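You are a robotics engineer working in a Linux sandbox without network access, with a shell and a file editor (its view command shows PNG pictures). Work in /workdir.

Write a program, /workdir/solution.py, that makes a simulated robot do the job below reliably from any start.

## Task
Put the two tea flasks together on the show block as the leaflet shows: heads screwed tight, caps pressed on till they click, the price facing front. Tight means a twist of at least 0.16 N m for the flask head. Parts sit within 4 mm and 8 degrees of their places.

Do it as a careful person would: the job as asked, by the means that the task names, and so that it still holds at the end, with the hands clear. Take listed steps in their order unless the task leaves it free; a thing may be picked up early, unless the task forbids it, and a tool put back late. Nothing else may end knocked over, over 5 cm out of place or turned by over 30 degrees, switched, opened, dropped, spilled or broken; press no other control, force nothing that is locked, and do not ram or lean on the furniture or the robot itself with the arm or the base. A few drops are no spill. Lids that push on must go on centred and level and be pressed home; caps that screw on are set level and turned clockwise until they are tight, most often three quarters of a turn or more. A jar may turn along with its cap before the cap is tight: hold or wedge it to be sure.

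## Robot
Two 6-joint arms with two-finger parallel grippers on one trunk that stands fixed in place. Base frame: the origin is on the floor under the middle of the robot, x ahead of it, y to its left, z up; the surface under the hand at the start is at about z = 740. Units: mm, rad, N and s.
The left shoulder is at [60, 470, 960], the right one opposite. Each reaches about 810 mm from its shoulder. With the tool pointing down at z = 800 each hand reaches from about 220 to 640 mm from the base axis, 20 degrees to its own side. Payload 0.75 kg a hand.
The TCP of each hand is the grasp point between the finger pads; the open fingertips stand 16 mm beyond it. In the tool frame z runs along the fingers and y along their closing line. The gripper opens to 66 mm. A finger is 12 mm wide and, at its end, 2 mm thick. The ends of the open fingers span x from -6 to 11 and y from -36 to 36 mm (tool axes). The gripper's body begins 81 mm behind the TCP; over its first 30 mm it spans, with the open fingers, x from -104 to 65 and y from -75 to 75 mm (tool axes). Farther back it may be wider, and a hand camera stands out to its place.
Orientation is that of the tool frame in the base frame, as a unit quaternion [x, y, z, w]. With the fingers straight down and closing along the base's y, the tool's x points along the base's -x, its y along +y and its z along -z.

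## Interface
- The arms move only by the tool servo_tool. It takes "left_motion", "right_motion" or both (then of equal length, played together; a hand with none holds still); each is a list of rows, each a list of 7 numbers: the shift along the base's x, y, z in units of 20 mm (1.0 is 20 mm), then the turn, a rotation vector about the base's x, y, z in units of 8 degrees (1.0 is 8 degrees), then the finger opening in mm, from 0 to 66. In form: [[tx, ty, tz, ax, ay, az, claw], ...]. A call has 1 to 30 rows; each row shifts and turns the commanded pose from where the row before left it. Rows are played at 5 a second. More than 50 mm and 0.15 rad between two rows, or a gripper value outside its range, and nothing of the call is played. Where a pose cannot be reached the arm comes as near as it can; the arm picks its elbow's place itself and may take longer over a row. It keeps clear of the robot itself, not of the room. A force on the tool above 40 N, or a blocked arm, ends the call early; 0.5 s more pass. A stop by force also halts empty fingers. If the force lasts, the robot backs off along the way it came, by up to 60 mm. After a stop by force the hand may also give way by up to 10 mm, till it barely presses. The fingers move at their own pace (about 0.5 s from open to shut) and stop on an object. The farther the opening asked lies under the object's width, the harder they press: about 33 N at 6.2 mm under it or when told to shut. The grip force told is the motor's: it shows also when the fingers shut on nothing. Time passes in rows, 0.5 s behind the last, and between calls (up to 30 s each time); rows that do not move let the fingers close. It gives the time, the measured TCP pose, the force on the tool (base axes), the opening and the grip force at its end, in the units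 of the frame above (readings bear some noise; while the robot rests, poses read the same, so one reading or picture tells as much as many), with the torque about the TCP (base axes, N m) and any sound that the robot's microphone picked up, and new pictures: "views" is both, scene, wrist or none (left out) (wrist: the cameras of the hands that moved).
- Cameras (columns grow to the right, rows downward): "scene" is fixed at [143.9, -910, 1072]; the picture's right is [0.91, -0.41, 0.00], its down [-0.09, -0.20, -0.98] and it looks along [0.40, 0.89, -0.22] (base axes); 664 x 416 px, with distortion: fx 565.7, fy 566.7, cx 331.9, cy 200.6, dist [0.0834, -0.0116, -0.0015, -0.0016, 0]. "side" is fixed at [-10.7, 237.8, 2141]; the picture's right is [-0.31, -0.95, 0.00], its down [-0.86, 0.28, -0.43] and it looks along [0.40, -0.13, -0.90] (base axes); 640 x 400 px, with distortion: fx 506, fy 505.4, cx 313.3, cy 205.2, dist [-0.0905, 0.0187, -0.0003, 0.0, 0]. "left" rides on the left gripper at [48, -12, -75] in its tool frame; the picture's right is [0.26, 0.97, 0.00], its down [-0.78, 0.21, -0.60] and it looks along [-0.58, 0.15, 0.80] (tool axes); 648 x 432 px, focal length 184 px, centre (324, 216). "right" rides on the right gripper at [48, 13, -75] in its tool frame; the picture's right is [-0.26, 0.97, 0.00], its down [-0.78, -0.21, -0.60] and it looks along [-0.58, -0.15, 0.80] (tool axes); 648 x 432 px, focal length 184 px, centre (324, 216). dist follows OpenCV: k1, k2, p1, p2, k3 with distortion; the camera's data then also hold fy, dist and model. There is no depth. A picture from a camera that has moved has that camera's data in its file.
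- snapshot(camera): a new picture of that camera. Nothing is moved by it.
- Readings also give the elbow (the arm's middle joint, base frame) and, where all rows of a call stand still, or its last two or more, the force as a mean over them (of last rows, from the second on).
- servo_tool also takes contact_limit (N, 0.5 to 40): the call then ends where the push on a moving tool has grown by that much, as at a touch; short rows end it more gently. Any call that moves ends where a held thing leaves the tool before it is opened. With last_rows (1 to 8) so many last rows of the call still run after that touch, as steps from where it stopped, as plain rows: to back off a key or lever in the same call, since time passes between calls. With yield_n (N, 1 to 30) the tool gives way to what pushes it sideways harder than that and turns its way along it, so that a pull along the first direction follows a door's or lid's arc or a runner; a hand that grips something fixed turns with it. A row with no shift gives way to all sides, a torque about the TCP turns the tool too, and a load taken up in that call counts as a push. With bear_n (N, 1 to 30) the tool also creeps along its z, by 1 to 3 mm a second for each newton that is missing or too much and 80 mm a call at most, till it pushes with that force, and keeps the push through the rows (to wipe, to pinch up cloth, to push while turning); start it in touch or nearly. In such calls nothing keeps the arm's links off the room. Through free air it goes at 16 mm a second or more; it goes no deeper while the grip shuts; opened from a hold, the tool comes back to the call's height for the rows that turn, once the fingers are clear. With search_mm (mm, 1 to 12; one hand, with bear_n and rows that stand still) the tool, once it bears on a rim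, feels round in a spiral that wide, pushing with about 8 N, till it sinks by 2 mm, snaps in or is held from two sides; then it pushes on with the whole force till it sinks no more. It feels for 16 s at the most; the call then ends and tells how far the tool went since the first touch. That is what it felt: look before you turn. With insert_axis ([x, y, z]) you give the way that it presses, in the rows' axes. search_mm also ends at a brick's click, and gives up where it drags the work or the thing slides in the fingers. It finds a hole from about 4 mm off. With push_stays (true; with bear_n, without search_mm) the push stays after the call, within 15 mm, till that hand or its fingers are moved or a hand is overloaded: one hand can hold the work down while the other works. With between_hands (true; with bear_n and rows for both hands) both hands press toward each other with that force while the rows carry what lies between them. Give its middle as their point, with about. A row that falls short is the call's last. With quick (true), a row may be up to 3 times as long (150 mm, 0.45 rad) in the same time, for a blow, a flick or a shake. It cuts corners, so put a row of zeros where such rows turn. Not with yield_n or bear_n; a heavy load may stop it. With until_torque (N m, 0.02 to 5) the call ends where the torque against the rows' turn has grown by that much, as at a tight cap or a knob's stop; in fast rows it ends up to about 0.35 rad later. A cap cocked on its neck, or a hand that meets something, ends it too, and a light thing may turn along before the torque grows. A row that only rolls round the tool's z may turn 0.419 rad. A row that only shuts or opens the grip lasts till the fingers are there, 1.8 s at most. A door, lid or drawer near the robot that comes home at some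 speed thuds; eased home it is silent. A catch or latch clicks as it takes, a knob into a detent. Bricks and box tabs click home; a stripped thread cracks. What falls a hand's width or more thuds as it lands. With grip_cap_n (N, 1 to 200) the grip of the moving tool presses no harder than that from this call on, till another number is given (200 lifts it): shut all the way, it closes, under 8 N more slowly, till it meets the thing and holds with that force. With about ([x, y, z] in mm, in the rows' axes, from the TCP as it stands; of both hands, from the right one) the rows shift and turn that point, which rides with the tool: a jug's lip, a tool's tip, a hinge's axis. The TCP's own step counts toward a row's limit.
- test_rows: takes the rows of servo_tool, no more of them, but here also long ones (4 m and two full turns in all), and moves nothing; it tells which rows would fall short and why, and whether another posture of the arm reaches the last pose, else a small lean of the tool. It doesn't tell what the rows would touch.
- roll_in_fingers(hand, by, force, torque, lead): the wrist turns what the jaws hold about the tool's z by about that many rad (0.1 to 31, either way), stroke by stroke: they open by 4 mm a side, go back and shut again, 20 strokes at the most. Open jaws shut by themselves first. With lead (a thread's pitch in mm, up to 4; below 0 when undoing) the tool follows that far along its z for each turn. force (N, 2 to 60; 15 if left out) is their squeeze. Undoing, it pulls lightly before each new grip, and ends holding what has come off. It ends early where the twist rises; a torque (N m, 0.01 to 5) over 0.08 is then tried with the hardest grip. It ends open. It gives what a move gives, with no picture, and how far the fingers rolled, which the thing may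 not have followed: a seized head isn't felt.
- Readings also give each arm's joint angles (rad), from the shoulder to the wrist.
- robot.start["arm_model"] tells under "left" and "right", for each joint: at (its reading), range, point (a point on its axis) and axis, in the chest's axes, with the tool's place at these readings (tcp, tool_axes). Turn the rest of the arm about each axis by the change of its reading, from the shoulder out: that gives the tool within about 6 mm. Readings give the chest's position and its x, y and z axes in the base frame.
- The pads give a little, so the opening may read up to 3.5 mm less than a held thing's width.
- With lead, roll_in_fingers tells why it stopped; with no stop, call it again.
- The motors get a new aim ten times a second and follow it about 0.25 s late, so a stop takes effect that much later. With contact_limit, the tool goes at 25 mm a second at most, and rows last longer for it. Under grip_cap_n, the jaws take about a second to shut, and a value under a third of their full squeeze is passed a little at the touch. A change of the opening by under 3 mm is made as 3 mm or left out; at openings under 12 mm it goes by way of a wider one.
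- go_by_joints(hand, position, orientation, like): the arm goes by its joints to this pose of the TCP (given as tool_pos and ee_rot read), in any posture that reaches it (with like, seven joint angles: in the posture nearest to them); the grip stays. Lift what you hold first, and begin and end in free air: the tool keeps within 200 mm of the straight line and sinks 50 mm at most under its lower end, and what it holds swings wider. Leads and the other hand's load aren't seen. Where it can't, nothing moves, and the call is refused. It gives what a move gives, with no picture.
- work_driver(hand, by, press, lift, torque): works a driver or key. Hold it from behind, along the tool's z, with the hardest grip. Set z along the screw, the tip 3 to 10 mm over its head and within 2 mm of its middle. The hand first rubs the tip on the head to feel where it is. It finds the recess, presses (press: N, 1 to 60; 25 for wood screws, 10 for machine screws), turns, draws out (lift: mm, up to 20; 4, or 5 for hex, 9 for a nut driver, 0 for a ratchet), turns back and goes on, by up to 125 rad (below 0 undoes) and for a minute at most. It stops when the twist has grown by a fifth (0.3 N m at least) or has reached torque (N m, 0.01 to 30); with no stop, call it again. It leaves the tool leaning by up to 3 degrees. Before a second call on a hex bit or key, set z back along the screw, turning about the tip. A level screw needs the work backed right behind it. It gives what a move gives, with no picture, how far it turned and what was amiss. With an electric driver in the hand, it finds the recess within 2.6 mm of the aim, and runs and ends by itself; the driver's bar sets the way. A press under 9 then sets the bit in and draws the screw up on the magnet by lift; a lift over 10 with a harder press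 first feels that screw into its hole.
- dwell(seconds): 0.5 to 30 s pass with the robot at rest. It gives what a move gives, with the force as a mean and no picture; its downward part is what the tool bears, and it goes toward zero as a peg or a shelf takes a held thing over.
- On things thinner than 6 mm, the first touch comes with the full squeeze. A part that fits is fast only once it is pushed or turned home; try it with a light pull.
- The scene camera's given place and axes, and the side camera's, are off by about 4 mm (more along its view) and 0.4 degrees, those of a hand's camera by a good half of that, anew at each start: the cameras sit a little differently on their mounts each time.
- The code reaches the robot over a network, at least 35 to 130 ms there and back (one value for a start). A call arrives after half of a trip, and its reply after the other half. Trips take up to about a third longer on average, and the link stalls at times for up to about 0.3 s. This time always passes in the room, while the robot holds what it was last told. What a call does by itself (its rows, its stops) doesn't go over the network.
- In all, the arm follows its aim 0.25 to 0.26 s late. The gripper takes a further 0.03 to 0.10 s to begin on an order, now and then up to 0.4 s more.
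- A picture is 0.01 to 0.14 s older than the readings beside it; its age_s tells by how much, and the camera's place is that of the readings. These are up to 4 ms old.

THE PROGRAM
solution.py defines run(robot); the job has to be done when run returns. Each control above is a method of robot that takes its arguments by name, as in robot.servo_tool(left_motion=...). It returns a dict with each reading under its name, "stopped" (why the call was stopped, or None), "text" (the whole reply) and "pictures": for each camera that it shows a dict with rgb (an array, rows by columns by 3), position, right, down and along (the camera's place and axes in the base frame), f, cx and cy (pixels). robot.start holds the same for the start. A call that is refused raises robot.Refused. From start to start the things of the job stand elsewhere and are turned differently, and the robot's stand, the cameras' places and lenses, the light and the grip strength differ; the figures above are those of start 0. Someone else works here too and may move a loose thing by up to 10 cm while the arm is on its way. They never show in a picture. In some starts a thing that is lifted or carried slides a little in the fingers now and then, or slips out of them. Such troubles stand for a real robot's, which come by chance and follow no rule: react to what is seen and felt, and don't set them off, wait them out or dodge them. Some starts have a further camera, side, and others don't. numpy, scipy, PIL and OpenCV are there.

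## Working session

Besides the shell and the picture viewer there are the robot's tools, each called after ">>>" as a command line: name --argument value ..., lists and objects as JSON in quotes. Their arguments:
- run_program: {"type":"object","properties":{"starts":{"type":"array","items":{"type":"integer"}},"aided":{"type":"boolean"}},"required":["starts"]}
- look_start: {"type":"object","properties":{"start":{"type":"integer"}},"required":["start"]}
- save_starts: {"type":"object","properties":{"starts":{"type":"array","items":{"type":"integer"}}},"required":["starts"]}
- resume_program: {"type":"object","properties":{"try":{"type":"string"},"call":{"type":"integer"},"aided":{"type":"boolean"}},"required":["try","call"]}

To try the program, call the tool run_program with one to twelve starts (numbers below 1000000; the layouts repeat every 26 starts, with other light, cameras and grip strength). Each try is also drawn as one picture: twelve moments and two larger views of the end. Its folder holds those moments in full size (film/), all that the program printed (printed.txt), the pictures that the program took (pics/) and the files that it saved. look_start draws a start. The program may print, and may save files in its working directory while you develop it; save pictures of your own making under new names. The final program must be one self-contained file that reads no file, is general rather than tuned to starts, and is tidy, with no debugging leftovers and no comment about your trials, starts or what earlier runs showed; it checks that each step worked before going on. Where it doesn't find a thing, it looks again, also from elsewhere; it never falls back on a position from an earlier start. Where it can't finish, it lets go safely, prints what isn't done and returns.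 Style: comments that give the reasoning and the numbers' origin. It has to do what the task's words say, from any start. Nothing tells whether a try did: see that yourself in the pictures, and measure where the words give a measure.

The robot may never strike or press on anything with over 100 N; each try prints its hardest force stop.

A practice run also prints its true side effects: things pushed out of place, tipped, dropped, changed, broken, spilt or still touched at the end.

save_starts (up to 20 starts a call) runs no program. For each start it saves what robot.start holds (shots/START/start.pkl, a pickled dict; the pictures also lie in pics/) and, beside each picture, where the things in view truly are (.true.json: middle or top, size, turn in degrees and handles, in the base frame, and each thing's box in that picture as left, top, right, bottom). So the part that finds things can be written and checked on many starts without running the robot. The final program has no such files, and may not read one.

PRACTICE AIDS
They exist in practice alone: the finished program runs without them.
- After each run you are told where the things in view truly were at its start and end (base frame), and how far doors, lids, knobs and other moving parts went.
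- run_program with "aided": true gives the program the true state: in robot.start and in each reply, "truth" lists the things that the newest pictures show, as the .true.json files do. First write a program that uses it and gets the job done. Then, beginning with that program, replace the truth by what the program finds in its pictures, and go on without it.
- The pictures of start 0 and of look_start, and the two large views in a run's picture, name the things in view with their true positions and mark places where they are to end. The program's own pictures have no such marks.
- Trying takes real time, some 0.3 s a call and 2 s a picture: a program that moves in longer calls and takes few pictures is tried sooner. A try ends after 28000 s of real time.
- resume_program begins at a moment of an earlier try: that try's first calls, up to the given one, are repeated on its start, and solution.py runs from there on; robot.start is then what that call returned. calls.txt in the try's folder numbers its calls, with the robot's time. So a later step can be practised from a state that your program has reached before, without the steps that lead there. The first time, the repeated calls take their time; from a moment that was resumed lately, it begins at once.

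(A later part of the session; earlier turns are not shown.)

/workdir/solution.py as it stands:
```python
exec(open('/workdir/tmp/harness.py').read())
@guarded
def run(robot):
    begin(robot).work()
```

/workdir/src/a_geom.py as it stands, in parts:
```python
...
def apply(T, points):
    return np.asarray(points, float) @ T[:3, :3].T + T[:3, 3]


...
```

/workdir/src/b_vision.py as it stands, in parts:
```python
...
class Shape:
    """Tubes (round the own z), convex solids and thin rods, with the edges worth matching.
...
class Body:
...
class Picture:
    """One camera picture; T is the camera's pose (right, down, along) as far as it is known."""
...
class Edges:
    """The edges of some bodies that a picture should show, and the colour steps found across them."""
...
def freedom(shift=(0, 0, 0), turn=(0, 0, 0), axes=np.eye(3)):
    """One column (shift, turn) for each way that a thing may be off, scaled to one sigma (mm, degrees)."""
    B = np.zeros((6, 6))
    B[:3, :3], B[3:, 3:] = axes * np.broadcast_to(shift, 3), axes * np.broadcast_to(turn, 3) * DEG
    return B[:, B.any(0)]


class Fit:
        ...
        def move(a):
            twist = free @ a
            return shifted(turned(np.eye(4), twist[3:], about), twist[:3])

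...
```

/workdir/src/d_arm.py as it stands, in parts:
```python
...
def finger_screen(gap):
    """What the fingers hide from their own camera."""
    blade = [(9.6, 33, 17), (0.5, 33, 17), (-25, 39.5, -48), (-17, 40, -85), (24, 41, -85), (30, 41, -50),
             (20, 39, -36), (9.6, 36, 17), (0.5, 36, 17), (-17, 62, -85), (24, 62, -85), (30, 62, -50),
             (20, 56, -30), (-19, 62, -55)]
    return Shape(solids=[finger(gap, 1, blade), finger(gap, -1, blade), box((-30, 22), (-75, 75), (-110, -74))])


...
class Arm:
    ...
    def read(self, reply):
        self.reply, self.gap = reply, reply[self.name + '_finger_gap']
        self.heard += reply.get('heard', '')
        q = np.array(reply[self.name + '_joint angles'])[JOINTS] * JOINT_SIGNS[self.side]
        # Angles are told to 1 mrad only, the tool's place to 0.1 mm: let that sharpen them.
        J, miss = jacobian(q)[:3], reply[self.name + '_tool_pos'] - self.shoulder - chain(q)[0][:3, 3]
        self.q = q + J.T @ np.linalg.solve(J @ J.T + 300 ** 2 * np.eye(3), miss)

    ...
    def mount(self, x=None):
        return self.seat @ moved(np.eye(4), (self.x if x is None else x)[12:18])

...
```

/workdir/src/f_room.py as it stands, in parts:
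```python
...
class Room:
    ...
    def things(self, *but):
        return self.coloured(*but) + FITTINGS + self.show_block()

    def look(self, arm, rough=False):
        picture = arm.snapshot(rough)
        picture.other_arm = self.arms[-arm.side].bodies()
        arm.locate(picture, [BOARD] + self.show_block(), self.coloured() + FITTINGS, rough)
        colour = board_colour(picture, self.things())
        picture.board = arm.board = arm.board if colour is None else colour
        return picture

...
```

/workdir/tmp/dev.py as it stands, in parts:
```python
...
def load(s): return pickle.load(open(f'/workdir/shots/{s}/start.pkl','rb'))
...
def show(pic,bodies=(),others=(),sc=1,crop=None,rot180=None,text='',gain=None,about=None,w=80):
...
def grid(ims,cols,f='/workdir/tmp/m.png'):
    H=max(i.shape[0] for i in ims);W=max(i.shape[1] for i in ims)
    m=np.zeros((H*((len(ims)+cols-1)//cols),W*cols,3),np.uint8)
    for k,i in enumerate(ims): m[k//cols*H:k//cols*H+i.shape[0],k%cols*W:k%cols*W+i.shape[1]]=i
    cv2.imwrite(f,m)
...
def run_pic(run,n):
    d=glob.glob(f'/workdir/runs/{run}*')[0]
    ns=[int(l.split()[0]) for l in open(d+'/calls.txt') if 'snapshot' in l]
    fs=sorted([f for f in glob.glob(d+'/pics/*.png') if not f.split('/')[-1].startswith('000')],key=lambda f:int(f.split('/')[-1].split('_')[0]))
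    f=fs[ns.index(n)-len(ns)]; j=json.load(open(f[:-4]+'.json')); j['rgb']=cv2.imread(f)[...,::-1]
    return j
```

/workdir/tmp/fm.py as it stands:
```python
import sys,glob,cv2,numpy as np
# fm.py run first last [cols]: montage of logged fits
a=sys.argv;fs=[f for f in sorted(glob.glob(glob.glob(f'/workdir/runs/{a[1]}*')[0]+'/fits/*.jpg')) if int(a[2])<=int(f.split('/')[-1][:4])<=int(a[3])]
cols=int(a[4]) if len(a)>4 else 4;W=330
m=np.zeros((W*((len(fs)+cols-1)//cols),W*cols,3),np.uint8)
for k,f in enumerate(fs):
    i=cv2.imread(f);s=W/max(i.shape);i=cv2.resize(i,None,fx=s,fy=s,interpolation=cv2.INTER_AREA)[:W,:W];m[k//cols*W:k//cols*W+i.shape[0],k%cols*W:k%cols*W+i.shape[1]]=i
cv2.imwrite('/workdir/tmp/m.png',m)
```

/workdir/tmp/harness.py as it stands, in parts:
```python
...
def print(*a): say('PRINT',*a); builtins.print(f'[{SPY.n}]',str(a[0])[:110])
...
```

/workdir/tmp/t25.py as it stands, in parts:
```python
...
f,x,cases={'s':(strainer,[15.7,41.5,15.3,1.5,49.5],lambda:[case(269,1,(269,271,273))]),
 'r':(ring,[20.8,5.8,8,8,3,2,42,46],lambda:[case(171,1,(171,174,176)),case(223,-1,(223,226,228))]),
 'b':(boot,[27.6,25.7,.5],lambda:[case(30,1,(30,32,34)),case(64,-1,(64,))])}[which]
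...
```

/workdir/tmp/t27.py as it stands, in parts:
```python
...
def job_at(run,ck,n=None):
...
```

```bash
cd /workdir && cut -c1-200 runs/025_start26/dev.txt | sed -n '14,400p' | grep -v "PRINT Trying again: the right flask cannot" | awk 'NR<175' | cut -c1-170
```

```text
[20 38s] == left boot  [] pics 8
[20 38s]  plan left left boot to [ 15.6  60.1 760. ] tilt 40 world tilt 40 az -10 [-3.4  3.3 25.8 -1.7 -4.6  1.2]
[22 49s]  rest left boot True 0.77/1 e-t [ 2.1  0.8 -1.8] tilt 0/0 z748
[24 51s]  rest left boot True 0.82/1 e-t [ 1.8  1.2 -1.1] tilt 0/0 z748
[31 60s]   settle 6 [-1.3  0.3  0.1] [ 0.4  0.  -0.1]
[34 63s]  held  0.79/1 gap 58.3 pad [-0.6 -0.1 19.3] e-t [ 1.8  0.9 -1.5] tilt 1/1 z776
[34 63s] == left boot  ['left'] pics 11
[36 70s]  held  0.80/1 gap 58.3 pad [-0.8 -0.1 19.4] e-t [ 0.6  0.3 -0.8] tilt 1/1 z788
[38 72s]  held  0.80/1 gap 58.3 pad [-0.6 -0.1 19.3] e-t [-0.6  0.2 -1.6] tilt 1/0 z773
[40 74s]  held  0.79/1 gap 58.3 pad [-0.3 -0.  19.2] e-t [-0.4  0.1 -0.7] tilt 1/1 z760
[42 75s]  held  0.80/1 gap 58.3 pad [-0.2 -0.  19.2] e-t [-0.1  1.  -0.6] tilt 1/0 z760
[45 78s]  seated left boot True 0.73/1 (array([ 0.6,  0.3, -1.2]), np.float64(0.1)) bo(1,-0 z760 y-103 t0)
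[45 78s] == right boot  [] pics 16
[46 84s]  plan right right boot to [ 15.6 -60.1 760. ] tilt 40 world tilt 40 az 50 [10.1  4.9 22.3  1.5 -2.9 -2. ]
[48 92s]  rest right boot True 0.76/1 e-t [ 2.  -1.1 -0.5] tilt 0/0 z740
[50 94s]  rest right boot True 0.76/1 e-t [ 2.6 -1.8 -0.1] tilt 1/0 z740
[54 99s]  held  0.71/1 gap 57.7 pad [ 1.  -0.1 22.1] e-t [ 2.8 -2.8 -1.2] tilt 1/0 z768
[54 99s] == right boot  ['right'] pics 19
[56 106s]  held  0.74/5 gap 57.7 pad [ 1.2 -0.1 26.4] e-t [-0.1 -0.2 -0.3] tilt 1/1 z781
[58 107s]  held  0.73/1 gap 57.7 pad [ 1.2 -0.1 26.5] e-t [ 0.2 -1.  -1.3] tilt 0/0 z772
[59 109s]   settle 1 [-0.5  0.1  1.4] [ 0.1 -0.1 -0. ]
[60 109s]  held  0.74/1 gap 57.7 pad [ 1.3 -0.1 26.4] e-t [-0.1 -0.2 -1.6] tilt 0/0 z772
[62 111s]  held  0.68/6 gap 57.7 pad [ 1.6 -0.2 26.1] e-t [-0.6 -0.3 -0.8] tilt 0/0 z760
[64 112s]  held  0.70/1 gap 57.7 pad [ 1.6 -0.2 26.3] e-t [-1.7 -1.1 -0.9] tilt 0/0 z760
[67 115s]  seated right boot True 0.78/1 (array([ 0.5, -0. , -0.5]), np.float64(0.4)) bo(2,1 z760 y29 t0)
[67 115s] == left flask  [] pics 25
[68 121s]  plan left left flask to [ 16.2  60.4 764. ] tilt 35 world tilt 35 az -20 [-4.4  8.  12.4  1.5  4.9 -1.2]
[70 125s]  rest left flask True 0.65/1 e-t [ 0.7  0.2 -0.5] tilt 0/0 z748
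[72 129s]  rest left flask True 0.63/1 e-t [ 0.1  0.3 -0.3] tilt 1/0 z748
[76 134s]  held  0.70/1 gap 51.3 pad [-0.8 -0.  68.8] e-t [ 0.1 -0.  -0.2] tilt 1/1 z776
[76 134s] == left flask  ['left'] pics 28
[78 138s]  held  0.72/1 gap 51.3 pad [-0.4 -0.1 68.9] e-t [-0.7  0.3 -1. ] tilt 0/1 z809
[78 138s]  rest left boot True 0.58/1 e-t [-0.8 -0.3 -0.5] tilt 0/0 z760
[80 140s]  held  0.72/1 gap 51.3 pad [ 0.1 -0.1 69.1] e-t [-0.8  0.5 -1.2] tilt 0/1 z791
[80 140s]  rest left boot True 0.68/1 e-t [-0.7 -0.2 -0.8] tilt 0/0 z760
[82 143s]  held  0.72/1 gap 51.3 pad [ 0.5 -0.  69.2] e-t [-1.4  0.  -1.6] tilt 1/1 z777
[84 145s]  held  0.72/1 gap 51.3 pad [ 0.6 -0.  69.2] e-t [-1.4  0.  -0.8] tilt 1/1 z764
[87 150s]  seated left flask True 0.72/1 (array([-2.4,  1.4, -0.6]), np.float64(0.9)) bo(-0,1 z760 y-104 t0) fl(-1,2 z764 y31 t0)
[87 150s] == right flask  [] pics 33
[88 155s]  plan right right flask to [ 16.1 -60.1 764. ] tilt 35 world tilt 35 az 30 [ 4.3  7.6 13.2  0.6  4.6 -2.9]
[90 158s]  rest right flask True 0.66/1 e-t [-1.8 -1.2  0.5] tilt 0/0 z748
[92 162s]  rest right flask True 0.66/1 e-t [-1.5 -1.  -0.5] tilt 0/0 z748
[96 168s]  held  0.68/6 gap 51.0 pad [ 1.7 -0.  72. ] e-t [-2.2 -1.3 -0.6] tilt 2/0 z776
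[96 168s] == right flask  ['right'] pics 36
[98 171s]  held  0.66/6 gap 51.0 pad [ 1.5  0.  72. ] e-t [-1.8 -1.5 -1.4] tilt 1/3 z808
[98 171s]  rest right boot True 0.74/1 e-t [-1.3 -1.1  0.1] tilt 0/0 z760
[100 173s]  held  0.71/5 gap 51.0 pad [ 2.  -0.2 77.5] e-t [-2.1 -1.6 -6.7] tilt 1/2 z790
[100 173s]  rest right boot True 0.70/1 e-t [-1.6 -1.2  0.1] tilt 0/0 z760
[102 178s]   settle 2 [0.1 0.2 2. ] [ 0.3  0.1 -0.2]
[103 178s]  held  0.66/6 gap 51.0 pad [ 1.9 -0.1 82.5] e-t [ -2.   -2.2 -12.4] tilt 1/1 z796
[103 178s]  rest right boot True 0.74/1 e-t [-1.5 -1.1 -0. ] tilt 0/0 z760
[104 182s]   settle 1 [ 0.6 -0.2 -0.2] [0.2 0.1 0. ]
[105 182s]  held  0.64/6 gap 51.0 pad [ 1.9 -0.1 82.3] e-t [ -1.9  -1.5 -11.9] tilt 1/1 z803
[105 182s]  rest right boot True 0.72/1 e-t [-1.3 -1.1  0.1] tilt 0/0 z760
[107 184s]  held  0.69/1 gap 51.0 pad [ 1.9 -0.1 82.3] e-t [ -1.7  -1.5 -12.1] tilt 1/1 z791
[109 187s]  held  0.70/1 gap 51.0 pad [ 2.  -0.1 82.2] e-t [ -1.6  -2.1 -11.7] tilt 2/1 z775
[112 192s]  seated right flask True 0.69/1 (array([-2.6, -1.8, -0.8]), np.float64(0.1)) bo(-0,0 z760 y27 t0) fl(-0,-1 z764 y50 t0)
[112 192s] == left carry ring  [] pics 43
[113 197s]  plan left left carry ring to [ 13.5  62.3 875.3] tilt 35 world tilt 35 az -141 [-4.4 10.  10.6 -4.8 14.2 22.3]
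[116 206s]  rest left carry ring True 0.84/1 e-t [-1.3  0.3 -0.9] tilt 0/0 yaw -0/0 z756
[117 208s]   settle 1 [1.4 0.4 0.9] [-0.1 -0.3  0. ]
[119 210s]  rest left carry ring True 0.83/1 e-t [-1.7  0.  -1.1] tilt 0/0 yaw -0/0 z756
[123 216s]  held  0.85/1 gap 53.1 pad [-0.9 -0.5  3.1] e-t [-1.4 -0.1 -1.5] tilt 1/0 yaw 0/0 z786
[123 216s] == left carry ring  ['left'] pics 46
[126 226s]  held  0.83/1 gap 53.1 pad [-0.8 -0.5  3.2] e-t [ 0.2 -0.9 -1.5] tilt 0/0 yaw 90/90 z917
[126 226s]  rest left flask True 0.67/1 e-t [-1.2  0.2 -0.9] tilt 0/0 z764
[128 228s]  held  0.84/1 gap 53.1 pad [-0.8 -0.4  3.2] e-t [ 0.  -1.2 -2. ] tilt 0/0 yaw 90/90 z898
[128 228s]  rest left flask True 0.75/1 e-t [-1.4  0.  -1.1] tilt 0/0 z764
[130 231s]  held  0.84/1 gap 53.1 pad [-0.7 -0.3  3.2] e-t [ 0.4 -1.5 -1.7] tilt 1/0 yaw 90/90 z887
[132 233s]  held  0.80/1 gap 53.1 pad [-0.9 -0.5  3.1] e-t [ 0.6 -0.5 -2.1] tilt 0/0 yaw 90/90 z877
[135 236s]  seated left carry ring True 0.81/1 (array([ 1.9, -0.7, -1.6]), np.float64(0.4)) bo(-0,1 z760 y-104 t0) fl(-1,2 z764 y31 t0) ri(-1,13 z876 y90 t0)
[135 236s] == left carry ring placed [] pics 51
[135 236s] == right carry ring  [] pics 51
[136 241s]  plan right right carry ring to [ 13.7 -61.9 876.2] tilt 35 world tilt 35 az -221 [  4.5   9.9  10.8   4.6  13.8 -22.6]
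[139 250s]  rest right carry ring True 0.83/1 e-t [-1.9  0.1 -1.1] tilt 0/0 yaw -0/0 z756
[143 258s]   settle 4 [-0.2 -0.7 -1.7] [-0.1 -0.2 -0.1]
[145 260s]  rest right carry ring True 0.82/1 e-t [-2.6  0.6 -1.3] tilt 0/0 yaw -0/0 z756
[152 269s]   settle 6 [ 1.2 -0.8  0.7] [-0.  -0.   0.2]
[155 273s]  held  0.76/1 gap 53.1 pad [-1.   0.4  3.1] e-t [-1.9  0.9 -1.6] tilt 1/0 yaw 0/0 z784
[155 273s] == right carry ring  ['right'] pics 54
[158 284s]  held  0.77/1 gap 53.1 pad [-1.   0.5  3. ] e-t [ 0.7  0.5 -1.5] tilt 0/1 yaw -90/-90 z917
[158 284s]  rest right flask True 0.69/1 e-t [-1.6 -1.3 -0. ] tilt 0/0 z764
[160 286s]  held  0.78/1 gap 53.1 pad [-1.   0.6  3. ] e-t [ 0.4 -0.2 -2.7] tilt 0/1 yaw -90/-91 z900
[160 286s]  rest right flask True 0.71/1 e-t [-1.4 -1.2 -0.9] tilt 0/0 z764
[163 291s]   settle 3 [-0.5 -0.2 -0.5] [-0.2  0.2  0.3]
[164 291s]  held  0.78/1 gap 53.1 pad [-0.9  0.6  3. ] e-t [ 0.4 -0.2 -2.7] tilt 0/0 yaw -90/-91 z901
[164 291s]  rest right flask True 0.69/1 e-t [-1.2 -1.1 -0.9] tilt 0/0 z764
[170 300s]   settle 6 [-0.6  0.4  1.7] [-0.1  0.1 -0.2]
[171 300s]  held  0.79/1 gap 53.1 pad [-0.9  0.5  3. ] e-t [ 1.1  0.3 -2.9] tilt 0/0 yaw -90/-90 z899
[171 300s]  rest right flask True 0.71/1 e-t [-1.2 -1.1 -1.1] tilt 0/0 z764
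[173 303s]  held  0.64/6 gap 53.1 pad [-1.   0.3  4.7] e-t [ 1.1  0.9 -4.2] tilt 4/7 yaw -91/-90 z882
[175 305s]  held  0.70/1 gap 53.1 pad [-1.1  0.5  3.2] e-t [ 1.1  0.3 -2.7] tilt 6/7 yaw -91/-90 z872
[178 308s]  seated right carry ring True 0.72/1 (array([ 2.3,  1. , -1.9]), np.float64(1.0)) bo(-0,0 z760 y27 t0) fl(-0,-1 z764 y50 t0) ri(-0,-12 z876 y-90 t0)
[178 308s] == right carry ring placed [] pics 61
[178 308s] == left strainer  [] pics 61
[179 313s]  plan left left strainer to [ 12.8  62.2 850.7] tilt 50 world tilt 50 az -10 [-2.7  5.3 20.8 -1.4 -3.4  1.6]
[182 323s]  rest left strainer True 0.70/1 e-t [-0.2  0.5 -0.7] tilt 0/0 z748
[184 325s]  rest left strainer True 0.67/1 e-t [-0.6  0.8 -0.7] tilt 0/0 z748
[188 332s]  held  0.70/1 gap 39.4 pad [ 0.5 -0.  47.5] e-t [ 0.2  0.5 -0.8] tilt 0/0 z803
[188 332s] == left strainer  ['left'] pics 64
[191 340s]  held  0.73/1 gap 39.4 pad [ 0.7  0.  47.4] e-t [-1.   0.9 -1.7] tilt 1/0 z915
[191 340s]  rest left flask True 0.50/1 e-t [-1.5  0.3 -1.1] tilt 0/0 z764
[193 342s]  held  0.78/1 gap 39.4 pad [ 0.8  0.  47.4] e-t [-1.   0.2 -1.8] tilt 0/0 z899
[193 342s]  rest left flask True 0.49/5 e-t [-1.7  0.5 -1. ] tilt 0/0 z764
[195 344s]  held  0.74/1 gap 39.4 pad [ 1.4  0.1 47.4] e-t [-2.   1.2 -1.5] tilt 1/0 z884
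[197 348s]  held  0.76/1 gap 39.4 pad [ 1.7  0.2 47.3] e-t [-2.   1.  -1.9] tilt 0/1 z856
[199 350s]  held  0.77/1 gap 39.4 pad [ 1.8  0.2 47.3] e-t [-1.4  1.2 -1.9] tilt 0/1 z856
[199 350s] PRINT Trying again: the left strainer does not go in.
[200 353s] == left strainer  ['left'] pics 69
[202 354s]  held  0.73/1 gap 38.6 pad [ 2.4 -0.1 47.5] e-t [-0.6  0.3 -1.7] tilt 1/2 z916
[202 354s]  rest left flask True 0.50/1 e-t [-2.2  0.5 -0.9] tilt 0/0 z764
[204 356s]  held  0.75/1 gap 38.6 pad [ 2.5 -0.1 47.5] e-t [-0.9  0.6 -1.8] tilt 1/1 z903
[204 356s]  rest left flask True 0.47/1 e-t [-2.2  0.6 -0.7] tilt 0/0 z764
[210 363s]   settle 6 [-0.2  1.2 -1.1] [ 0.2 -0.   0.4]
[211 363s]  held  0.75/1 gap 38.6 pad [ 2.5 -0.1 47.5] e-t [-1.4  0.  -1.9] tilt 0/1 z902
[211 363s]  rest left flask True 0.46/2 e-t [-1.9 -0.2 -1.1] tilt 0/0 z764
[213 366s]  held  0.74/1 gap 38.6 pad [ 2.8 -0.  47.5] e-t [-0.9  1.3 -1.9] tilt 0/1 z886
[215 370s]  held  0.75/1 gap 38.6 pad [ 3.   0.1 47.5] e-t [-1.3  0.6 -2.1] tilt 0/1 z856
[217 372s]  held  0.74/1 gap 38.6 pad [ 3.3  0.1 47.4] e-t [-1.8  1.2 -2. ] tilt 1/2 z856
[217 372s] PRINT Trying again: the left strainer does not go in.
[218 375s] == left strainer  ['left'] pics 75
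[220 378s]  held  0.73/1 gap 38.6 pad [ 2.2 -0.1 47.6] e-t [-0.9 -0.6 -1.4] tilt 0/1 z919
[220 378s]  rest left flask True 0.53/1 e-t [-1.4  0.1 -1. ] tilt 0/0 z764
[222 380s]  held  0.75/1 gap 38.6 pad [ 2.5 -0.1 47.6] e-t [-1.7 -0.  -1.2] tilt 0/1 z899
[222 380s]  rest left flask True 0.51/1 e-t [-1.3 -0.3 -0.8] tilt 0/0 z764
[223 381s]   settle 1 [0.6 0.1 1.7] [-0.1  0.3  0.4]
[224 381s]  held  0.75/1 gap 38.6 pad [ 2.5 -0.1 47.6] e-t [-1.5 -0.3 -1.6] tilt 0/1 z898
[224 381s]  rest left flask True 0.50/1 e-t [-1.7 -0.3 -0.6] tilt 0/0 z764
[226 384s]  held  0.73/1 gap 38.6 pad [ 3.  -0.  47.6] e-t [-2.2 -0.4 -1. ] tilt 1/1 z886
[228 388s]  held  0.74/1 gap 38.6 pad [ 3.2  0.1 47.5] e-t [-2.   0.7 -1. ] tilt 1/1 z855
[230 390s]  held  0.74/1 gap 38.6 pad [ 3.9  0.1 47.4] e-t [-3.2  1.6 -0.7] tilt 1/2 z855
[230 390s] PRINT Trying again: the left strainer does not go in.
[231 393s] == left strainer  ['left'] pics 81
[233 394s]  held  0.75/1 gap 38.6 pad [ 2.7 -0.1 48.5] e-t [-1.  -0.1 -0.6] tilt 2/2 z919
[233 394s]  rest left flask True 0.55/1 e-t [-1.8  0.7 -0.4] tilt 0/0 z764
[235 397s]  held  0.76/1 gap 38.6 pad [ 2.8 -0.  48.6] e-t [-1.9  0.6 -0.9] tilt 1/0 z900
[235 397s]  rest left flask True 0.47/1 e-t [-1.8  0.4 -0.2] tilt 0/0 z764
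[241 404s]   settle 6 [ 1.3 -0.6  3.9] [-0.6 -0.7  0.4]
[242 404s]  held  0.76/1 gap 38.6 pad [ 2.8 -0.  48.6] e-t [-2.  -0.2 -1.1] tilt 1/0 z897
[242 404s]  rest left flask True 0.48/1 e-t [-1.2 -0.1 -0.1] tilt 1/0 z764
[244 409s]   settle 2 [-0.2 -0.2 -0.9] [-0.2  0.1  0.3]
[245 409s]  held  0.75/1 gap 38.6 pad [ 2.7 -0.  48.6] e-t [-1.3 -0.1 -0.7] tilt 0/1 z901
[245 409s]  rest left flask True 0.49/1 e-t [-0.9  0.1 -0.2] tilt 1/0 z764
[247 411s]  held  0.75/1 gap 38.6 pad [ 3.3  0.1 48.5] e-t [-2.3 -0.4 -0.5] tilt 1/1 z885
[249 416s]  held  0.69/5 gap 38.6 pad [ 3.6  0.  51.6] e-t [-1.3  0.1 -0.7] tilt 1/1 z852
[252 419s]  seated left strainer True 0.74/1 (array([-0.7, -1.4, -0.2]), np.float64(0.1)) bo(-0,-0 z760 y-104 t0) fl(-0,1 z764 y31 t0) st(-0,-0 z852 y13 t0) ri(-0,12 z876
[252 419s] == right strainer  [] pics 88
[253 424s]  plan right right strainer to [ 14.3 -62.  850.7] tilt 70 world tilt 70 az 10 [ 3.3  9.3 14.8  1.4 -5.1 -2.3]
[255 430s]  rest right strainer True 0.67/1 e-t [-0.2 -2.9 -0.8] tilt 0/0 z748
[256 432s]   settle 1 [-0.7  0.2 -0. ] [-0.2  0.6  0.8]
[258 434s]  rest right strainer True 0.66/1 e-t [ 1.5 -2.6 -0.7] tilt 0/0 z748
[262 441s]   look 0.00 [0. 0. 0.]
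[262 441s]  held  0.72/1 gap 38.6 pad [ 1.5 -0.1 47. ] e-t [-0.  -2.1 -1.2] tilt 0/1 z805
[262 441s] == right strainer  ['right'] pics 91
[264 447s]   look 0.00 [0. 0. 0.]
[264 447s]  held  0.74/1 gap 38.6 pad [ 1.9 -0.1 46.8] e-t [ 0.8 -1.5 -2.3] tilt 1/0 z918
[264 447s]  rest right flask False 0.16/12 e-t [-1.2 -1.1 -1.1] tilt 0/0 z764
[264 447s] PRINT Trying again: the right flask is not in its place.
[264 447s] == right flask  ['right'] pics 92
[267 456s]  held  0.76/1 gap 38.6 pad [ 2.1 -0.1 46.8] e-t [-0.3  1.3 -0.2] tilt 1/1 z766
[270 462s] == right flask  [] pics 93
[272 467s]  spot right flask False 0.00/0 
[274 470s]  spot right flask False 0.00/0 
[276 475s]  spot right flask True 0.51/109 e-t [ 23.2  13.4 -44.2] tilt 88/0 z764
[280 499s] == right flask  [] pics 96
[280 499s] == right flask  [] pics 96
[280 499s] == right flask  [] pics 96
[280 499s] == right flask  [] pics 96
[280 499s] == right flask  [] pics 96
[280 499s] == right flask  [] pics 96
[280 499s] == right flask  [] pics 96
[280 499s] == right flask  [] pics 96
[280 499s] == right flask  [] pics 96
[280 499s] == right flask  [] pics 96
```

```bash
cd /workdir && cut -c1-200 runs/025_start27/dev.txt | sed -n '60,110p'
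```

```text
[94 182s]  plan right right flask to [ 15.5 -60.5 764. ] tilt 25 world tilt 25 az 20 [ 3.9  8.2 11.4 -0.2  7.9  0.4]
[96 185s]  rest right flask True 0.70/1 e-t [-2.  -0.6  0.9] tilt 0/0 z748
[98 189s]  rest right flask True 0.81/1 e-t [-1.3 -0.3 -0.8] tilt 0/0 z748
[101 193s]   settle 2 [-0.9 -0.3  0.1] [-0.1  0.  -0.3]
[104 197s]  held  0.73/1 gap 50.7 pad [ 0.9  0.  69.5] e-t [-1.5 -0.8 -0.9] tilt 1/1 z775
[104 197s] == right flask  ['right'] pics 37
[106 200s]  held  0.74/1 gap 50.7 pad [ 1.  -0.  69.5] e-t [-1.1 -0.9 -0.2] tilt 0/1 z809
[106 200s]  rest right boot True 0.75/1 e-t [-0.4 -0.2  0.2] tilt 0/0 z760
[108 202s]  held  0.75/1 gap 50.7 pad [ 1.  -0.1 69.5] e-t [-1.  -1.2 -0.4] tilt 0/1 z792
[108 202s]  rest right boot True 0.78/1 e-t [-0.5 -0.2  0.2] tilt 0/0 z760
[111 207s]   settle 3 [ 0.3 -0.5  0.4] [-0.1  0.1 -0. ]
[112 207s]  held  0.75/1 gap 50.7 pad [ 1.  -0.1 69.5] e-t [-0.8 -1.5 -0.5] tilt 0/1 z791
[112 207s]  rest right boot True 0.78/1 e-t [-0.5 -0.2  0.3] tilt 0/0 z760
[114 210s]  held  0.81/1 gap 50.7 pad [ 1.3 -0.1 69.8] e-t [-1.2 -1.2 -0.5] tilt 1/1 z775
[116 212s]  held  0.81/1 gap 50.7 pad [ 1.3 -0.1 69.8] e-t [-1.2 -1.4 -1.2] tilt 1/1 z764
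[119 218s]  seated right flask True 0.72/1 (array([-2.2,  0.6,  0. ]), np.float64(0.2)) bo(-0,1 z760 y-102 t0) fl(-1,1 z764 y-27 t0)
[119 218s] == left carry ring  [] pics 43
[120 222s]  plan left left carry ring to [ 15.4  58.2 876. ] tilt 50 world tilt 50 az -51 [-6.   6.9 19.1  6.1 -3.3 -3.8]
[123 233s]  rest left carry ring True 0.80/1 e-t [-0.5  0.4 -1.6] tilt 0/0 yaw -1/0 z756
[125 235s]  rest left carry ring True 0.79/1 e-t [-0.7  0.2 -1.3] tilt 0/0 yaw -3/0 z756
[129 240s]  held  0.78/1 gap 53.3 pad [-0.5  0.3  4.3] e-t [-0.   1.5 -1.3] tilt 0/0 yaw -4/-7 z784
[129 240s] == left carry ring  ['left'] pics 46
[132 250s]  held  0.77/1 gap 53.3 pad [-0.7  0.3  4.6] e-t [-1.1  1.1  0. ] tilt 1/1 yaw 30/27 z915
[132 250s]  rest left flask True 0.66/1 e-t [-1.5  0.9  0.1] tilt 0/0 z764
[134 252s]  held  0.75/1 gap 53.3 pad [-0.6  0.2  4.6] e-t [-0.7  0.5 -0.3] tilt 1/0 yaw 30/27 z898
[134 252s]  rest left flask True 0.73/1 e-t [-1.6  0.5  0.4] tilt 0/0 z764
[136 254s]  held  0.76/1 gap 53.3 pad [-0.5  0.1  4.2] e-t [-1.1  0.1 -0.5] tilt 1/1 yaw 29/27 z884
[138 256s]  held  0.77/1 gap 53.3 pad [-0.1 -0.2  3.9] e-t [-1.   0.1 -0.5] tilt 2/1 yaw 29/26 z876
[141 259s]  seated left carry ring True 0.75/1 (array([-0.6, -0.4, -1.4]), np.float64(0.2)) bo(-0,-0 z760 y82 t0) fl(-1,-0 z764 y139 t0) ri(8,4 z876 y26 t0)
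[141 259s] == left carry ring placed [] pics 51
[141 259s]  stance (array([ 80. , -40.5,  60. ]), array([ -8.9,   9.6,  11.3, -12.8,  -7. ,  10.3]))
[144 267s]  rest left flask True 0.63/1 e-t [-0.  -1.4 -0.1] tilt 0/0 z764
[145 270s]   settle 1 [ 1.3  0.7 -1.2] [0.4 0.3 0.3]
[151 279s]   settle 5 [-0.7  0.1  0.1] [-0.4 -0.1  0.2]
[153 281s]  stroke -65 press 0 -> raised proofs 0
[153 281s] PRINT Trying again: the left arm cannot go that way.
[158 293s] == left carry ring placed [] pics 52
[158 293s]  stance (array([ 80. , -40.6,  60. ]), array([ -8.9,   9.6,  11.2, -12.8,  -7. ,  10.3]))
[161 301s]  rest left flask True 0.64/1 e-t [-0.3 -1.5 -0.2] tilt 1/0 z764
[164 305s]   settle 3 [-1.4  0.5  0.4] [ 0.  -0.1  0.1]
[166 308s]   settle 1 [-0.   0.3 -0.4] [ 0.6 -0.3  0. ]
[168 311s]  stroke -65 press 0 -> raised proofs 0
[168 311s] PRINT Trying again: the left arm cannot go that way.
[173 323s] == left carry ring placed [] pics 53
[173 323s]  stance (array([ 80. , -40.6,  60. ]), array([ -8.9,   9.6,  11.3, -12.8,  -7. ,  10.2]))
[176 331s]  rest left flask True 0.63/1 e-t [-0.8 -1.  -0.1] tilt 1/0 z764
[177 332s]   settle 1 [-0.7 -0.5 -0.9] [ 0.4 -0.1 -0.1]
[180 337s]  stroke -65 press 0 -> raised proofs 0
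[180 337s] PRINT Trying again: the left arm cannot go that way.
[185 349s] == left carry ring placed [] pics 54
[185 349s]  stance (array([ 80. , -40.6,  60. ]), array([ -8.9,   9.6,  11.2, -12.8,  -7. ,  10.3]))
```

```bash
cd /workdir && ls -la --time-style=full-iso runs/025_start2*/{solution.py,log.pkl,film.png} && cat tmp/t25.py && python3 - <<'EOF'
import glob,json,collections
d=collections.defaultdict(set)
for f in glob.glob('/workdir/shots/*/pics/*.true.json'):
    th=json.load(open(f))['things']
    for t in th: d[t['name']].add((f.split('/')[3],tuple(t['centre']),tuple(t.get('size',()))))
for k,v in d.items():
    print(k,len(v),collections.Counter(x[2] for x in v).most_common(2), sorted({x[1] for x in v})[:40] if not any(w in k for w in('flask','ring','strainer','cap','sign','block','board')) else '')
EOF
python3 tmp/fm.py 025_start26 96 109 4 && cp tmp/m.png tmp/m2.png && python3 - <<'EOF'
exec(open('/workdir/tmp/t27.py').read())
job=job_at('025_start26',262,264);arm=job.arms[-1];p=job.look(arm);fl=job.parts[FLASK,-1]
print(len(Edges(p,[fl],job.things(fl),1).points))
a=show(p,[fl],job.things(fl))
job=job_at('025_start26',188,193);arm=job.arms[1];p=job.look(arm);fl=job.parts[FLASK,1]
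grid([a,show(p,[fl],job.things(fl))],2)
EOF
```

```text
-rw-r--r-- 1 agent agent 1517722 1970-01-01 00:00:00.000000000 +0000 runs/025_start26/film.png
-rw-r--r-- 1 agent agent  957523 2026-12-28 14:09:30.899696555 +0000 runs/025_start26/log.pkl
-rw-r--r-- 1 agent agent      94 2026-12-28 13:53:32.107945324 +0000 runs/025_start26/solution.py
-rw-r--r-- 1 agent agent 1487449 1970-01-01 00:00:00.000000000 +0000 runs/025_start27/film.png
-rw-r--r-- 1 agent agent 1626037 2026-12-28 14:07:56.719693113 +0000 runs/025_start27/log.pkl
-rw-r--r-- 1 agent agent      94 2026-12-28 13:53:31.870539658 +0000 runs/025_start27/solution.py
exec(open('/workdir/tmp/dev.py').read())
class R: Refused=KeyError; start=load(0)
def case(ck,side,ns):
    st=pickle.load(open(f'/workdir/runs/022_start26/ck/{ck}.pkl','rb')); a=Arm(R,side,np.eye(4)); vars(a).update(st['arms'][side]); ps=[]
    for n in ns:
        p=Picture(run_pic('022_start26',n)); p.T=a.mount(); p.screens=[Body(finger_screen(a.gap),inv(a.mount()))]; ps.append(p)
    return [ps,a.in_hand]
def strainer(r,zc,ri,ch,H):
    return Shape(tubes=[(0,r,ch,zc),(0,r-ch,0,ch),(ri,20.1,zc,H)],flanks=[(r,ch+1,zc),(20.1,zc,H)],circles=[(20.1,H),(ri,H),(20.1,zc),(r-.3*ch,.3*ch)])
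def ring(ri,H,y0,y1,z,r,x1,xe):
    return Shape(tubes=[(ri,27.3,0,H)],rods=[((27,s*y0,z),(x1,s*y1,z),r) for s in (1,-1)]+[((xe,-3,z),(xe,3,z),r)],circles=[(27.3,H),(ri,H),(27.3,.1)])
def boot(ri,H,ch): return Shape(tubes=[(ri,29.4,ch,H),(0,28,0,3)],flanks=[(29.4,ch,H)],circles=[(29.4,H),(ri,H),(29.4-.3*ch,.3*ch+.1)])
def flask(hb,rn,ri,ch): return Shape(tubes=[(0,25.6,ch,hb),(0,23.5,hb,113),(ri,rn,113,129.6)],flanks=[(25.6,ch,hb),(rn,114,129.6)],circles=[(25.6-.3*ch,.3*ch+.1),(ri,129.6),(rn,129.6)])
which=sys.argv[1]
f,x,cases={'s':(strainer,[15.7,41.5,15.3,1.5,49.5],lambda:[case(269,1,(269,271,273))]),
 'r':(ring,[20.8,5.8,8,8,3,2,42,46],lambda:[case(171,1,(171,174,176)),case(223,-1,(223,226,228))]),
 'b':(boot,[27.6,25.7,.5],lambda:[case(30,1,(30,32,34)),case(64,-1,(64,))])}[which]
cases=cases(); x=np.array(x,float)
def score(x,keep=False):
    t=0
    for c in cases:
        fit=Fit(c[0],[Body(f(*x),c[1])],[],PAD,freedom(2,3),((5,False),(3,False)) if keep else ((3,False),))
        if keep: c[1]=fit.move@c[1]
        t+=fit.support
    return t/len(cases)
for step in (1,.6,.4,.25,.15):
    best=score(x,True); best=score(x)
    for k in range(len(x)):
        for d in (step,-step):
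            for _ in range(3):
                y=x.copy(); y[k]+=d
                if y[k]<.05: break
                s=score(y)
                if s>best+.001: best,x=s,y
                else: break
    print(step,round(best,3),x,[apply(inv(c[1]),PAD) for c in cases],[heading((inv(c[1]))[:3,1])/DEG for c in cases],flush=True)
grid([show(p,[Body(f(*x),c[1])],sc=2.5,about=apply(c[1],(10*(which=='r'),0,25*(which=='s'))),w=85) for c in cases for p in c[0][:3 if which=='s' else 2]][:3],3,f'/workdir/tmp/m{which}.png')
flask boot 52 [((59.0, 59.0, 26.0), 52)] 
tea flask 52 [((52.0, 52.0, 130.0), 52)] 
tea strainer 52 [((40.0, 40.0, 50.0), 52)] 
carry ring 52 [((76.0, 54.0, 7.0), 52)] 
price sign 26 [((58.0, 3.0, 48.0), 26)] 
flask head 52 [((52.0, 52.0, 37.0), 52)] 
spout cap 52 [((34.0, 34.0, 18.0), 52)] 
blue kit board 25 [((860.0, 340.0, 20.0), 25)] 
show block 25 [((230.0, 125.0, 24.0), 25)] 
45
```

View /workdir/tmp/m2.png

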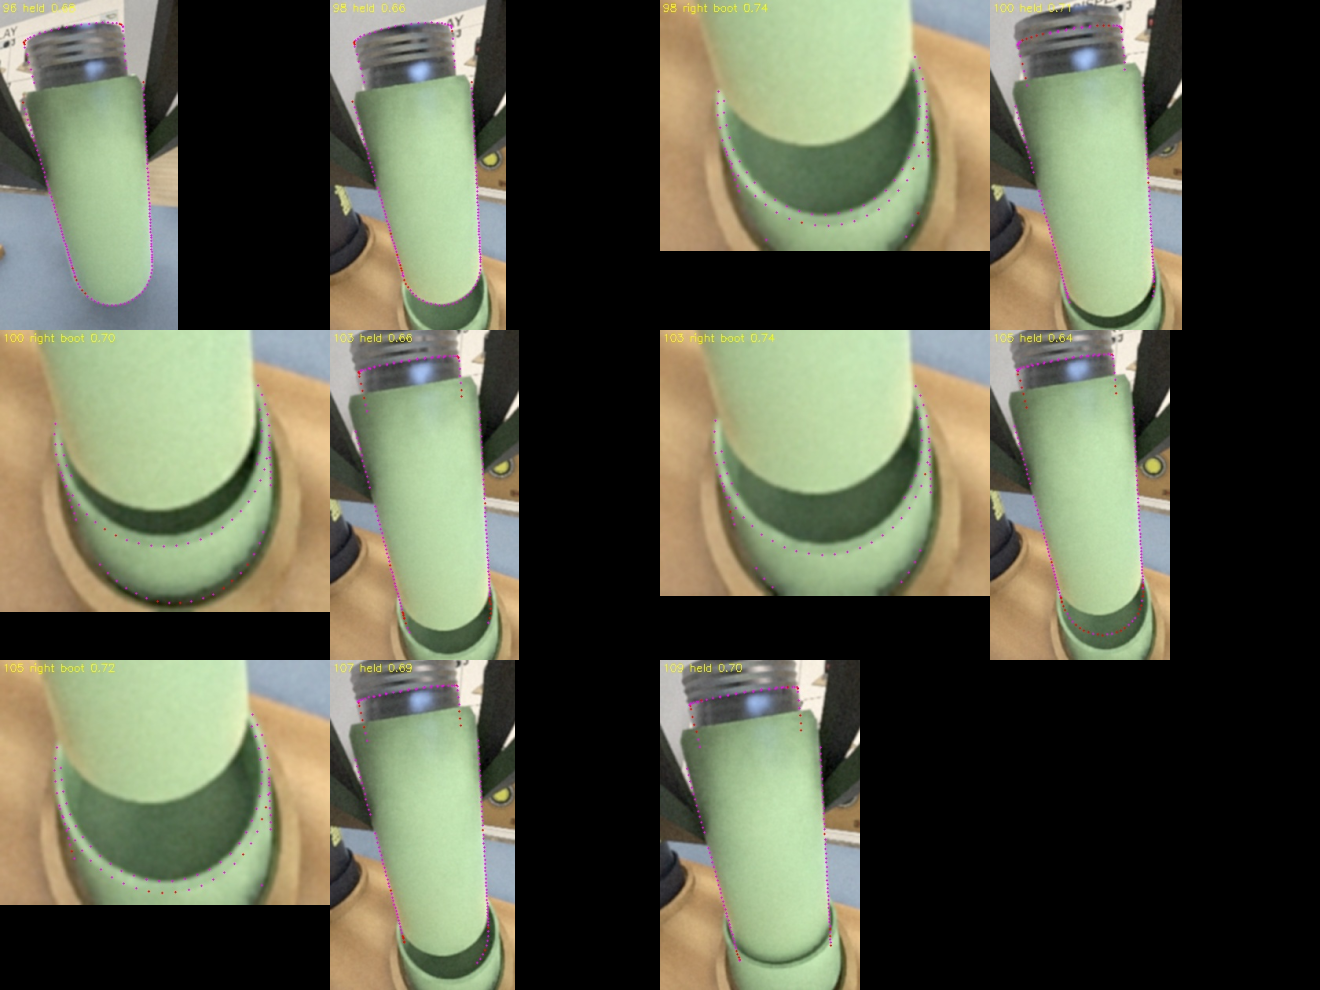

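View /workdir/tmp/m.png

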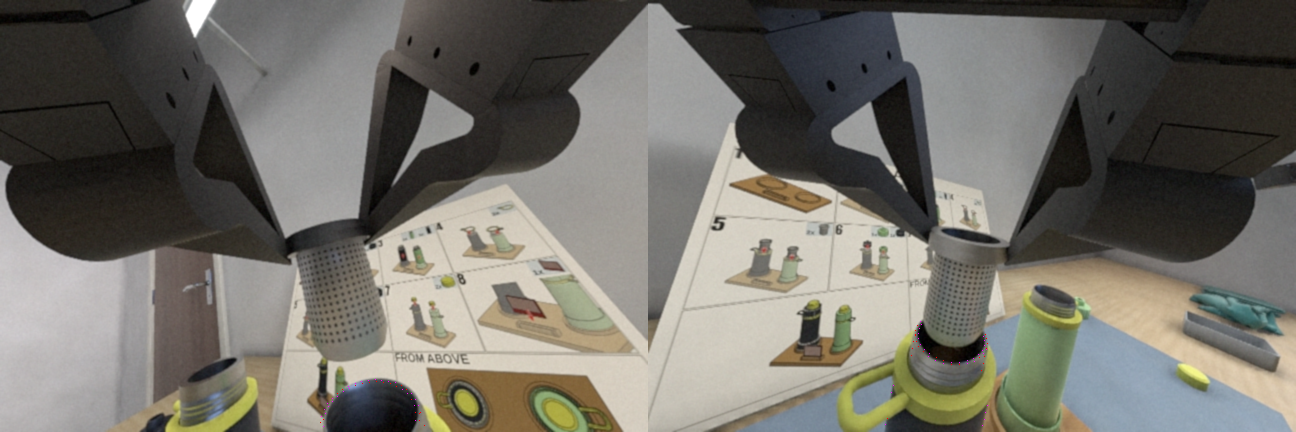

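```bash
cd /workdir && cat > tmp/t29.py <<'EOF'
exec(open('/workdir/tmp/dev.py').read())
class R: Refused=KeyError; start=load(0)
def case(run,ck,side,ns):
    st=pickle.load(open(f'/workdir/runs/{run}/ck/{ck}.pkl','rb')); a=Arm(R,side,np.eye(4)); vars(a).update(st['arms'][side]); ps=[]
    for n in ns:
        p=Picture(run_pic(run,n)); p.T=a.mount(); p.screens=[Body(finger_screen(a.gap),inv(a.mount()))]; ps.append(p)
    return [ps,a.in_hand]
def flask(r,hb,rs,hs,rn,ch): return Shape(tubes=[(0,r,ch,hb),(0,r-ch,0,ch),(0,rs,hb,hs),(17.9,rn,hs,130)],flanks=[(r,ch,hb),(rn,119,129)],circles=[(r-.3*ch,.3*ch+.1),(17.9,130),(rn,130),(rs,hs)])
def fitshape(f,x,cases,steps=(1,.6,.4,.25,.15)):
    x=np.array(x,float)
    def score(x,keep=False):
        t=0
        for c in cases:
            fit=Fit(c[0],[Body(f(*x),c[1])],[],PAD,freedom((3,.6,3),3),((5,False),(3,False)) if keep else ((4,False),(3,False)))
            if keep: c[1]=fit.move@c[1]
            t+=fit.support
        return t/len(cases)
    for step in steps:
        best=score(x,True); best=score(x)
        for k in range(len(x)):
            for d in (step,-step):
                for _ in range(3):
                    y=x.copy(); y[k]+=d
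                    if y[k]<.05: break
                    s=score(y)
                    if s>best+.001: best,x=s,y
                    else: break
        print(step,round(best,3),x,[apply(inv(c[1]),PAD) for c in cases],flush=True)
    return x
if sys.argv[0].endswith('t29.py'):
    cases=[case('025_start26',76,1,(76,)),case('025_start26',96,-1,(96,)),case('025_start27',104,-1,(104,))]
    x=fitshape(flask,[26,109,25,111,19.3,1],cases)
    grid([show(c[0][0],[Body(flask(*x),c[1])],sc=2.6,about=apply(c[1],(0,0,100)),w=85) for c in cases]+[show(c[0][0],[Body(flask(*x),c[1])],sc=2.6,about=apply(c[1],(0,0,10)),w=85) for c in cases],3)
EOF
timeout 500 python3 tmp/t29.py; python3 - <<'EOF'
import glob,json
for f in sorted(glob.glob('/workdir/shots/0/pics/*scene.true.json')):
    for t in json.load(open(f))['things']: print({k:v for k,v in t.items() if k!='box'})
EOF
```

```text
1 0.83 [ 26.  106.   24.  112.   19.3   3. ] [array([-2.16, -0.21, 68.6 ]), array([ 0.09,  0.32, 72.11]), array([ 0.09, -0.01, 69.93])]
0.6 0.837 [ 26.  106.   23.4 112.   19.3   3. ] [array([-0.65, -0.23, 69.27]), array([-0.01,  0.25, 72.11]), array([-0.14,  0.04, 70.1 ])]
0.4 0.838 [ 26.  106.   23.4 112.   19.3   3.4] [array([-0.67, -0.22, 69.26]), array([ 0.01,  0.25, 72.11]), array([ 0.17, -0.03, 70.03])]
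0.25 0.845 [ 26.   106.    23.65 112.    19.55   3.4 ] [array([-0.6 , -0.2 , 69.27]), array([ 0.07,  0.23, 72.14]), array([ 0.22, -0.04, 70.05])]
0.15 0.849 [ 26.   106.    23.65 112.15  19.55   3.4 ] [array([-0.67, -0.22, 69.31]), array([-0.08,  0.27, 72.2 ]), array([ 0.04, -0.01, 70.1 ])]
{'name': 'flask boot', 'centre': [404.0, 378.0, 761.0], 'size': [59.0, 59.0, 26.0], 'yaw': -73.0, 'tilt': 0, 'foot_top_z': [748.0, 774.0]}
{'name': 'tea flask', 'centre': [648.0, 217.0, 813.0], 'size': [52.0, 52.0, 130.0], 'yaw': 51.0, 'tilt': 0, 'foot_top_z': [748.0, 878.0]}
{'name': 'tea strainer', 'centre': [561.0, 357.0, 773.0], 'size': [40.0, 40.0, 50.0], 'yaw': 26.0, 'tilt': 0, 'foot_top_z': [748.0, 798.0]}
{'name': 'carry ring', 'centre': [484.0, 175.0, 759.0], 'size': [76.0, 54.0, 7.0], 'yaw': 0.0, 'tilt': 0, 'foot_top_z': [756.0, 762.0]}
{'name': 'flask boot', 'centre': [323.0, -112.0, 753.0], 'size': [59.0, 59.0, 26.0], 'yaw': 39.0, 'tilt': 0, 'foot_top_z': [740.0, 766.0]}
{'name': 'tea flask', 'centre': [634.0, -217.0, 813.0], 'size': [52.0, 52.0, 130.0], 'yaw': 39.0, 'tilt': 0, 'foot_top_z': [748.0, 878.0]}
{'name': 'tea strainer', 'centre': [709.0, -303.0, 773.0], 'size': [40.0, 40.0, 50.0], 'yaw': -123.0, 'tilt': 0, 'foot_top_z': [748.0, 798.0]}
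{'name': 'carry ring', 'centre': [484.0, -175.0, 759.0], 'size': [76.0, 54.0, 7.0], 'yaw': 0.0, 'tilt': 0, 'foot_top_z': [756.0, 762.0]}
{'name': 'price sign', 'centre': [428.0, 0.0, 772.0], 'size': [58.0, 3.0, 48.0], 'yaw': -90.0, 'tilt': 0, 'foot_top_z': [748.0, 796.0]}
{'name': 'flask head', 'centre': [649.0, 393.0, 766.0], 'size': [52.0, 52.0, 37.0], 'yaw': -23.0, 'tilt': 0, 'foot_top_z': [748.0, 785.0]}
{'name': 'spout cap', 'centre': [473.0, 370.0, 757.0], 'size': [34.0, 34.0, 18.0], 'yaw': -90.0, 'tilt': 0, 'foot_top_z': [748.0, 766.0]}
{'name': 'flask head', 'centre': [659.0, -396.0, 766.0], 'size': [52.0, 52.0, 37.0], 'yaw': 137.0, 'tilt': 0, 'foot_top_z': [748.0, 785.0]}
{'name': 'spout cap', 'centre': [473.0, -370.0, 757.0], 'size': [34.0, 34.0, 18.0], 'yaw': -90.0, 'tilt': 0, 'foot_top_z': [748.0, 766.0]}
```

View /workdir/tmp/m.png

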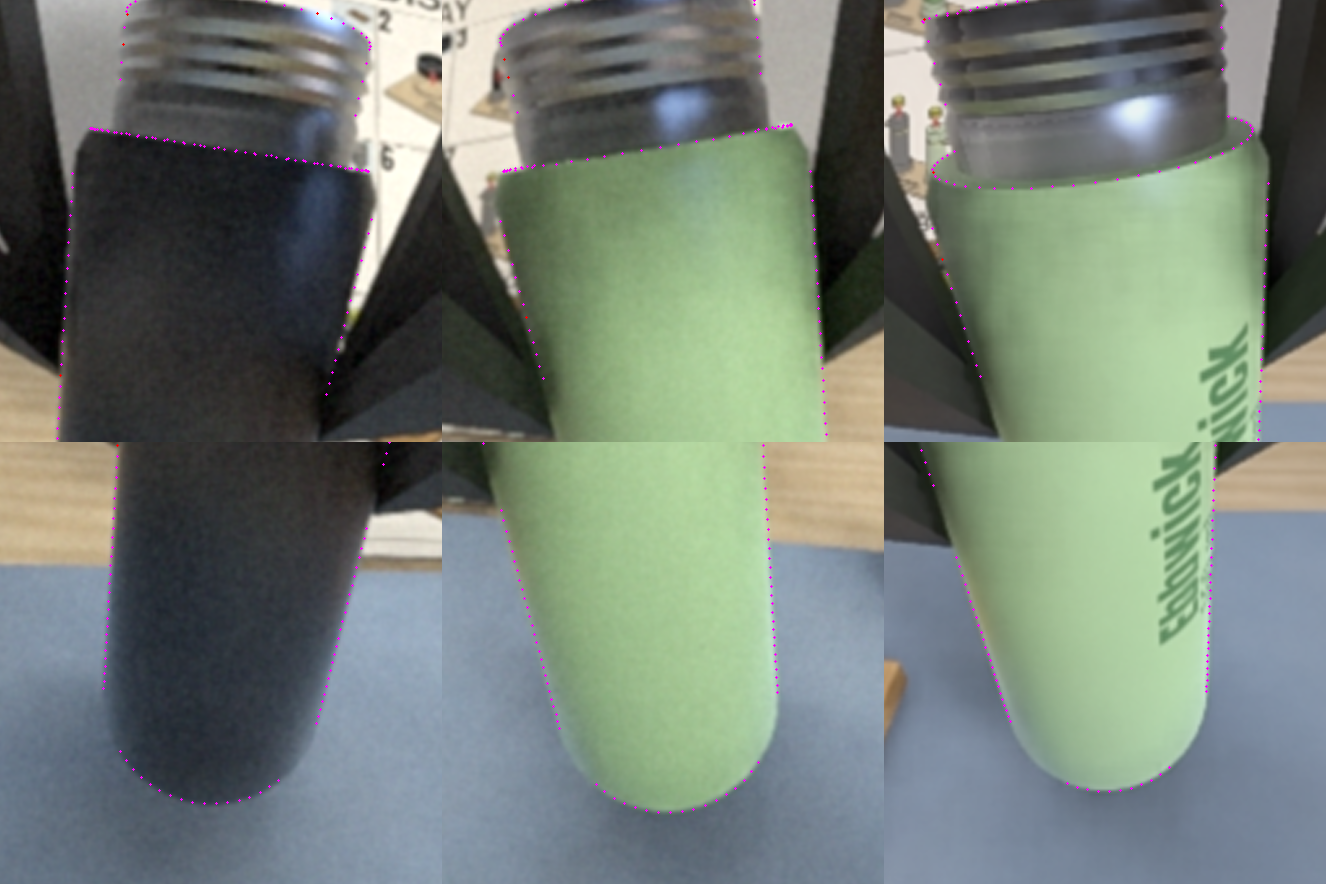

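```bash
cd /workdir && ls pics runs/004_start0/pics | head -40; python3 - <<'EOF'
exec(open('/workdir/tmp/dev.py').read())
def up(run,n,c,s):
    im=run_pic(run,n)['rgb'][::-1,::-1,::-1]; x0,y0,x1,y1=c
    return cv2.resize(im[y0:y1,x0:x1],None,fx=s,fy=s,interpolation=cv2.INTER_CUBIC)
grid([up('025_start26',264,(280,190,648,432),2.2),up('025_start26',193,(0,130,300,400),2.0)],2)
EOF
```

```text
pics:

runs/004_start0/pics:
000_left.json
000_left.png
000_right.json
000_right.png
000_scene.json
000_scene.png
000_side.json
000_side.png
005_left.json
005_left.png
007_left.json
007_left.png
008_left.json
008_left.png
009_left.json
009_left.png
010_left.json
010_left.png
011_left.json
011_left.png
012_left.json
012_left.png
013_left.json
013_left.png
015_left.json
015_left.png
016_left.json
016_left.png
017_left.json
017_left.png
018_left.json
018_left.png
018_scene.json
018_scene.png
019_left.json
019_left.png
```

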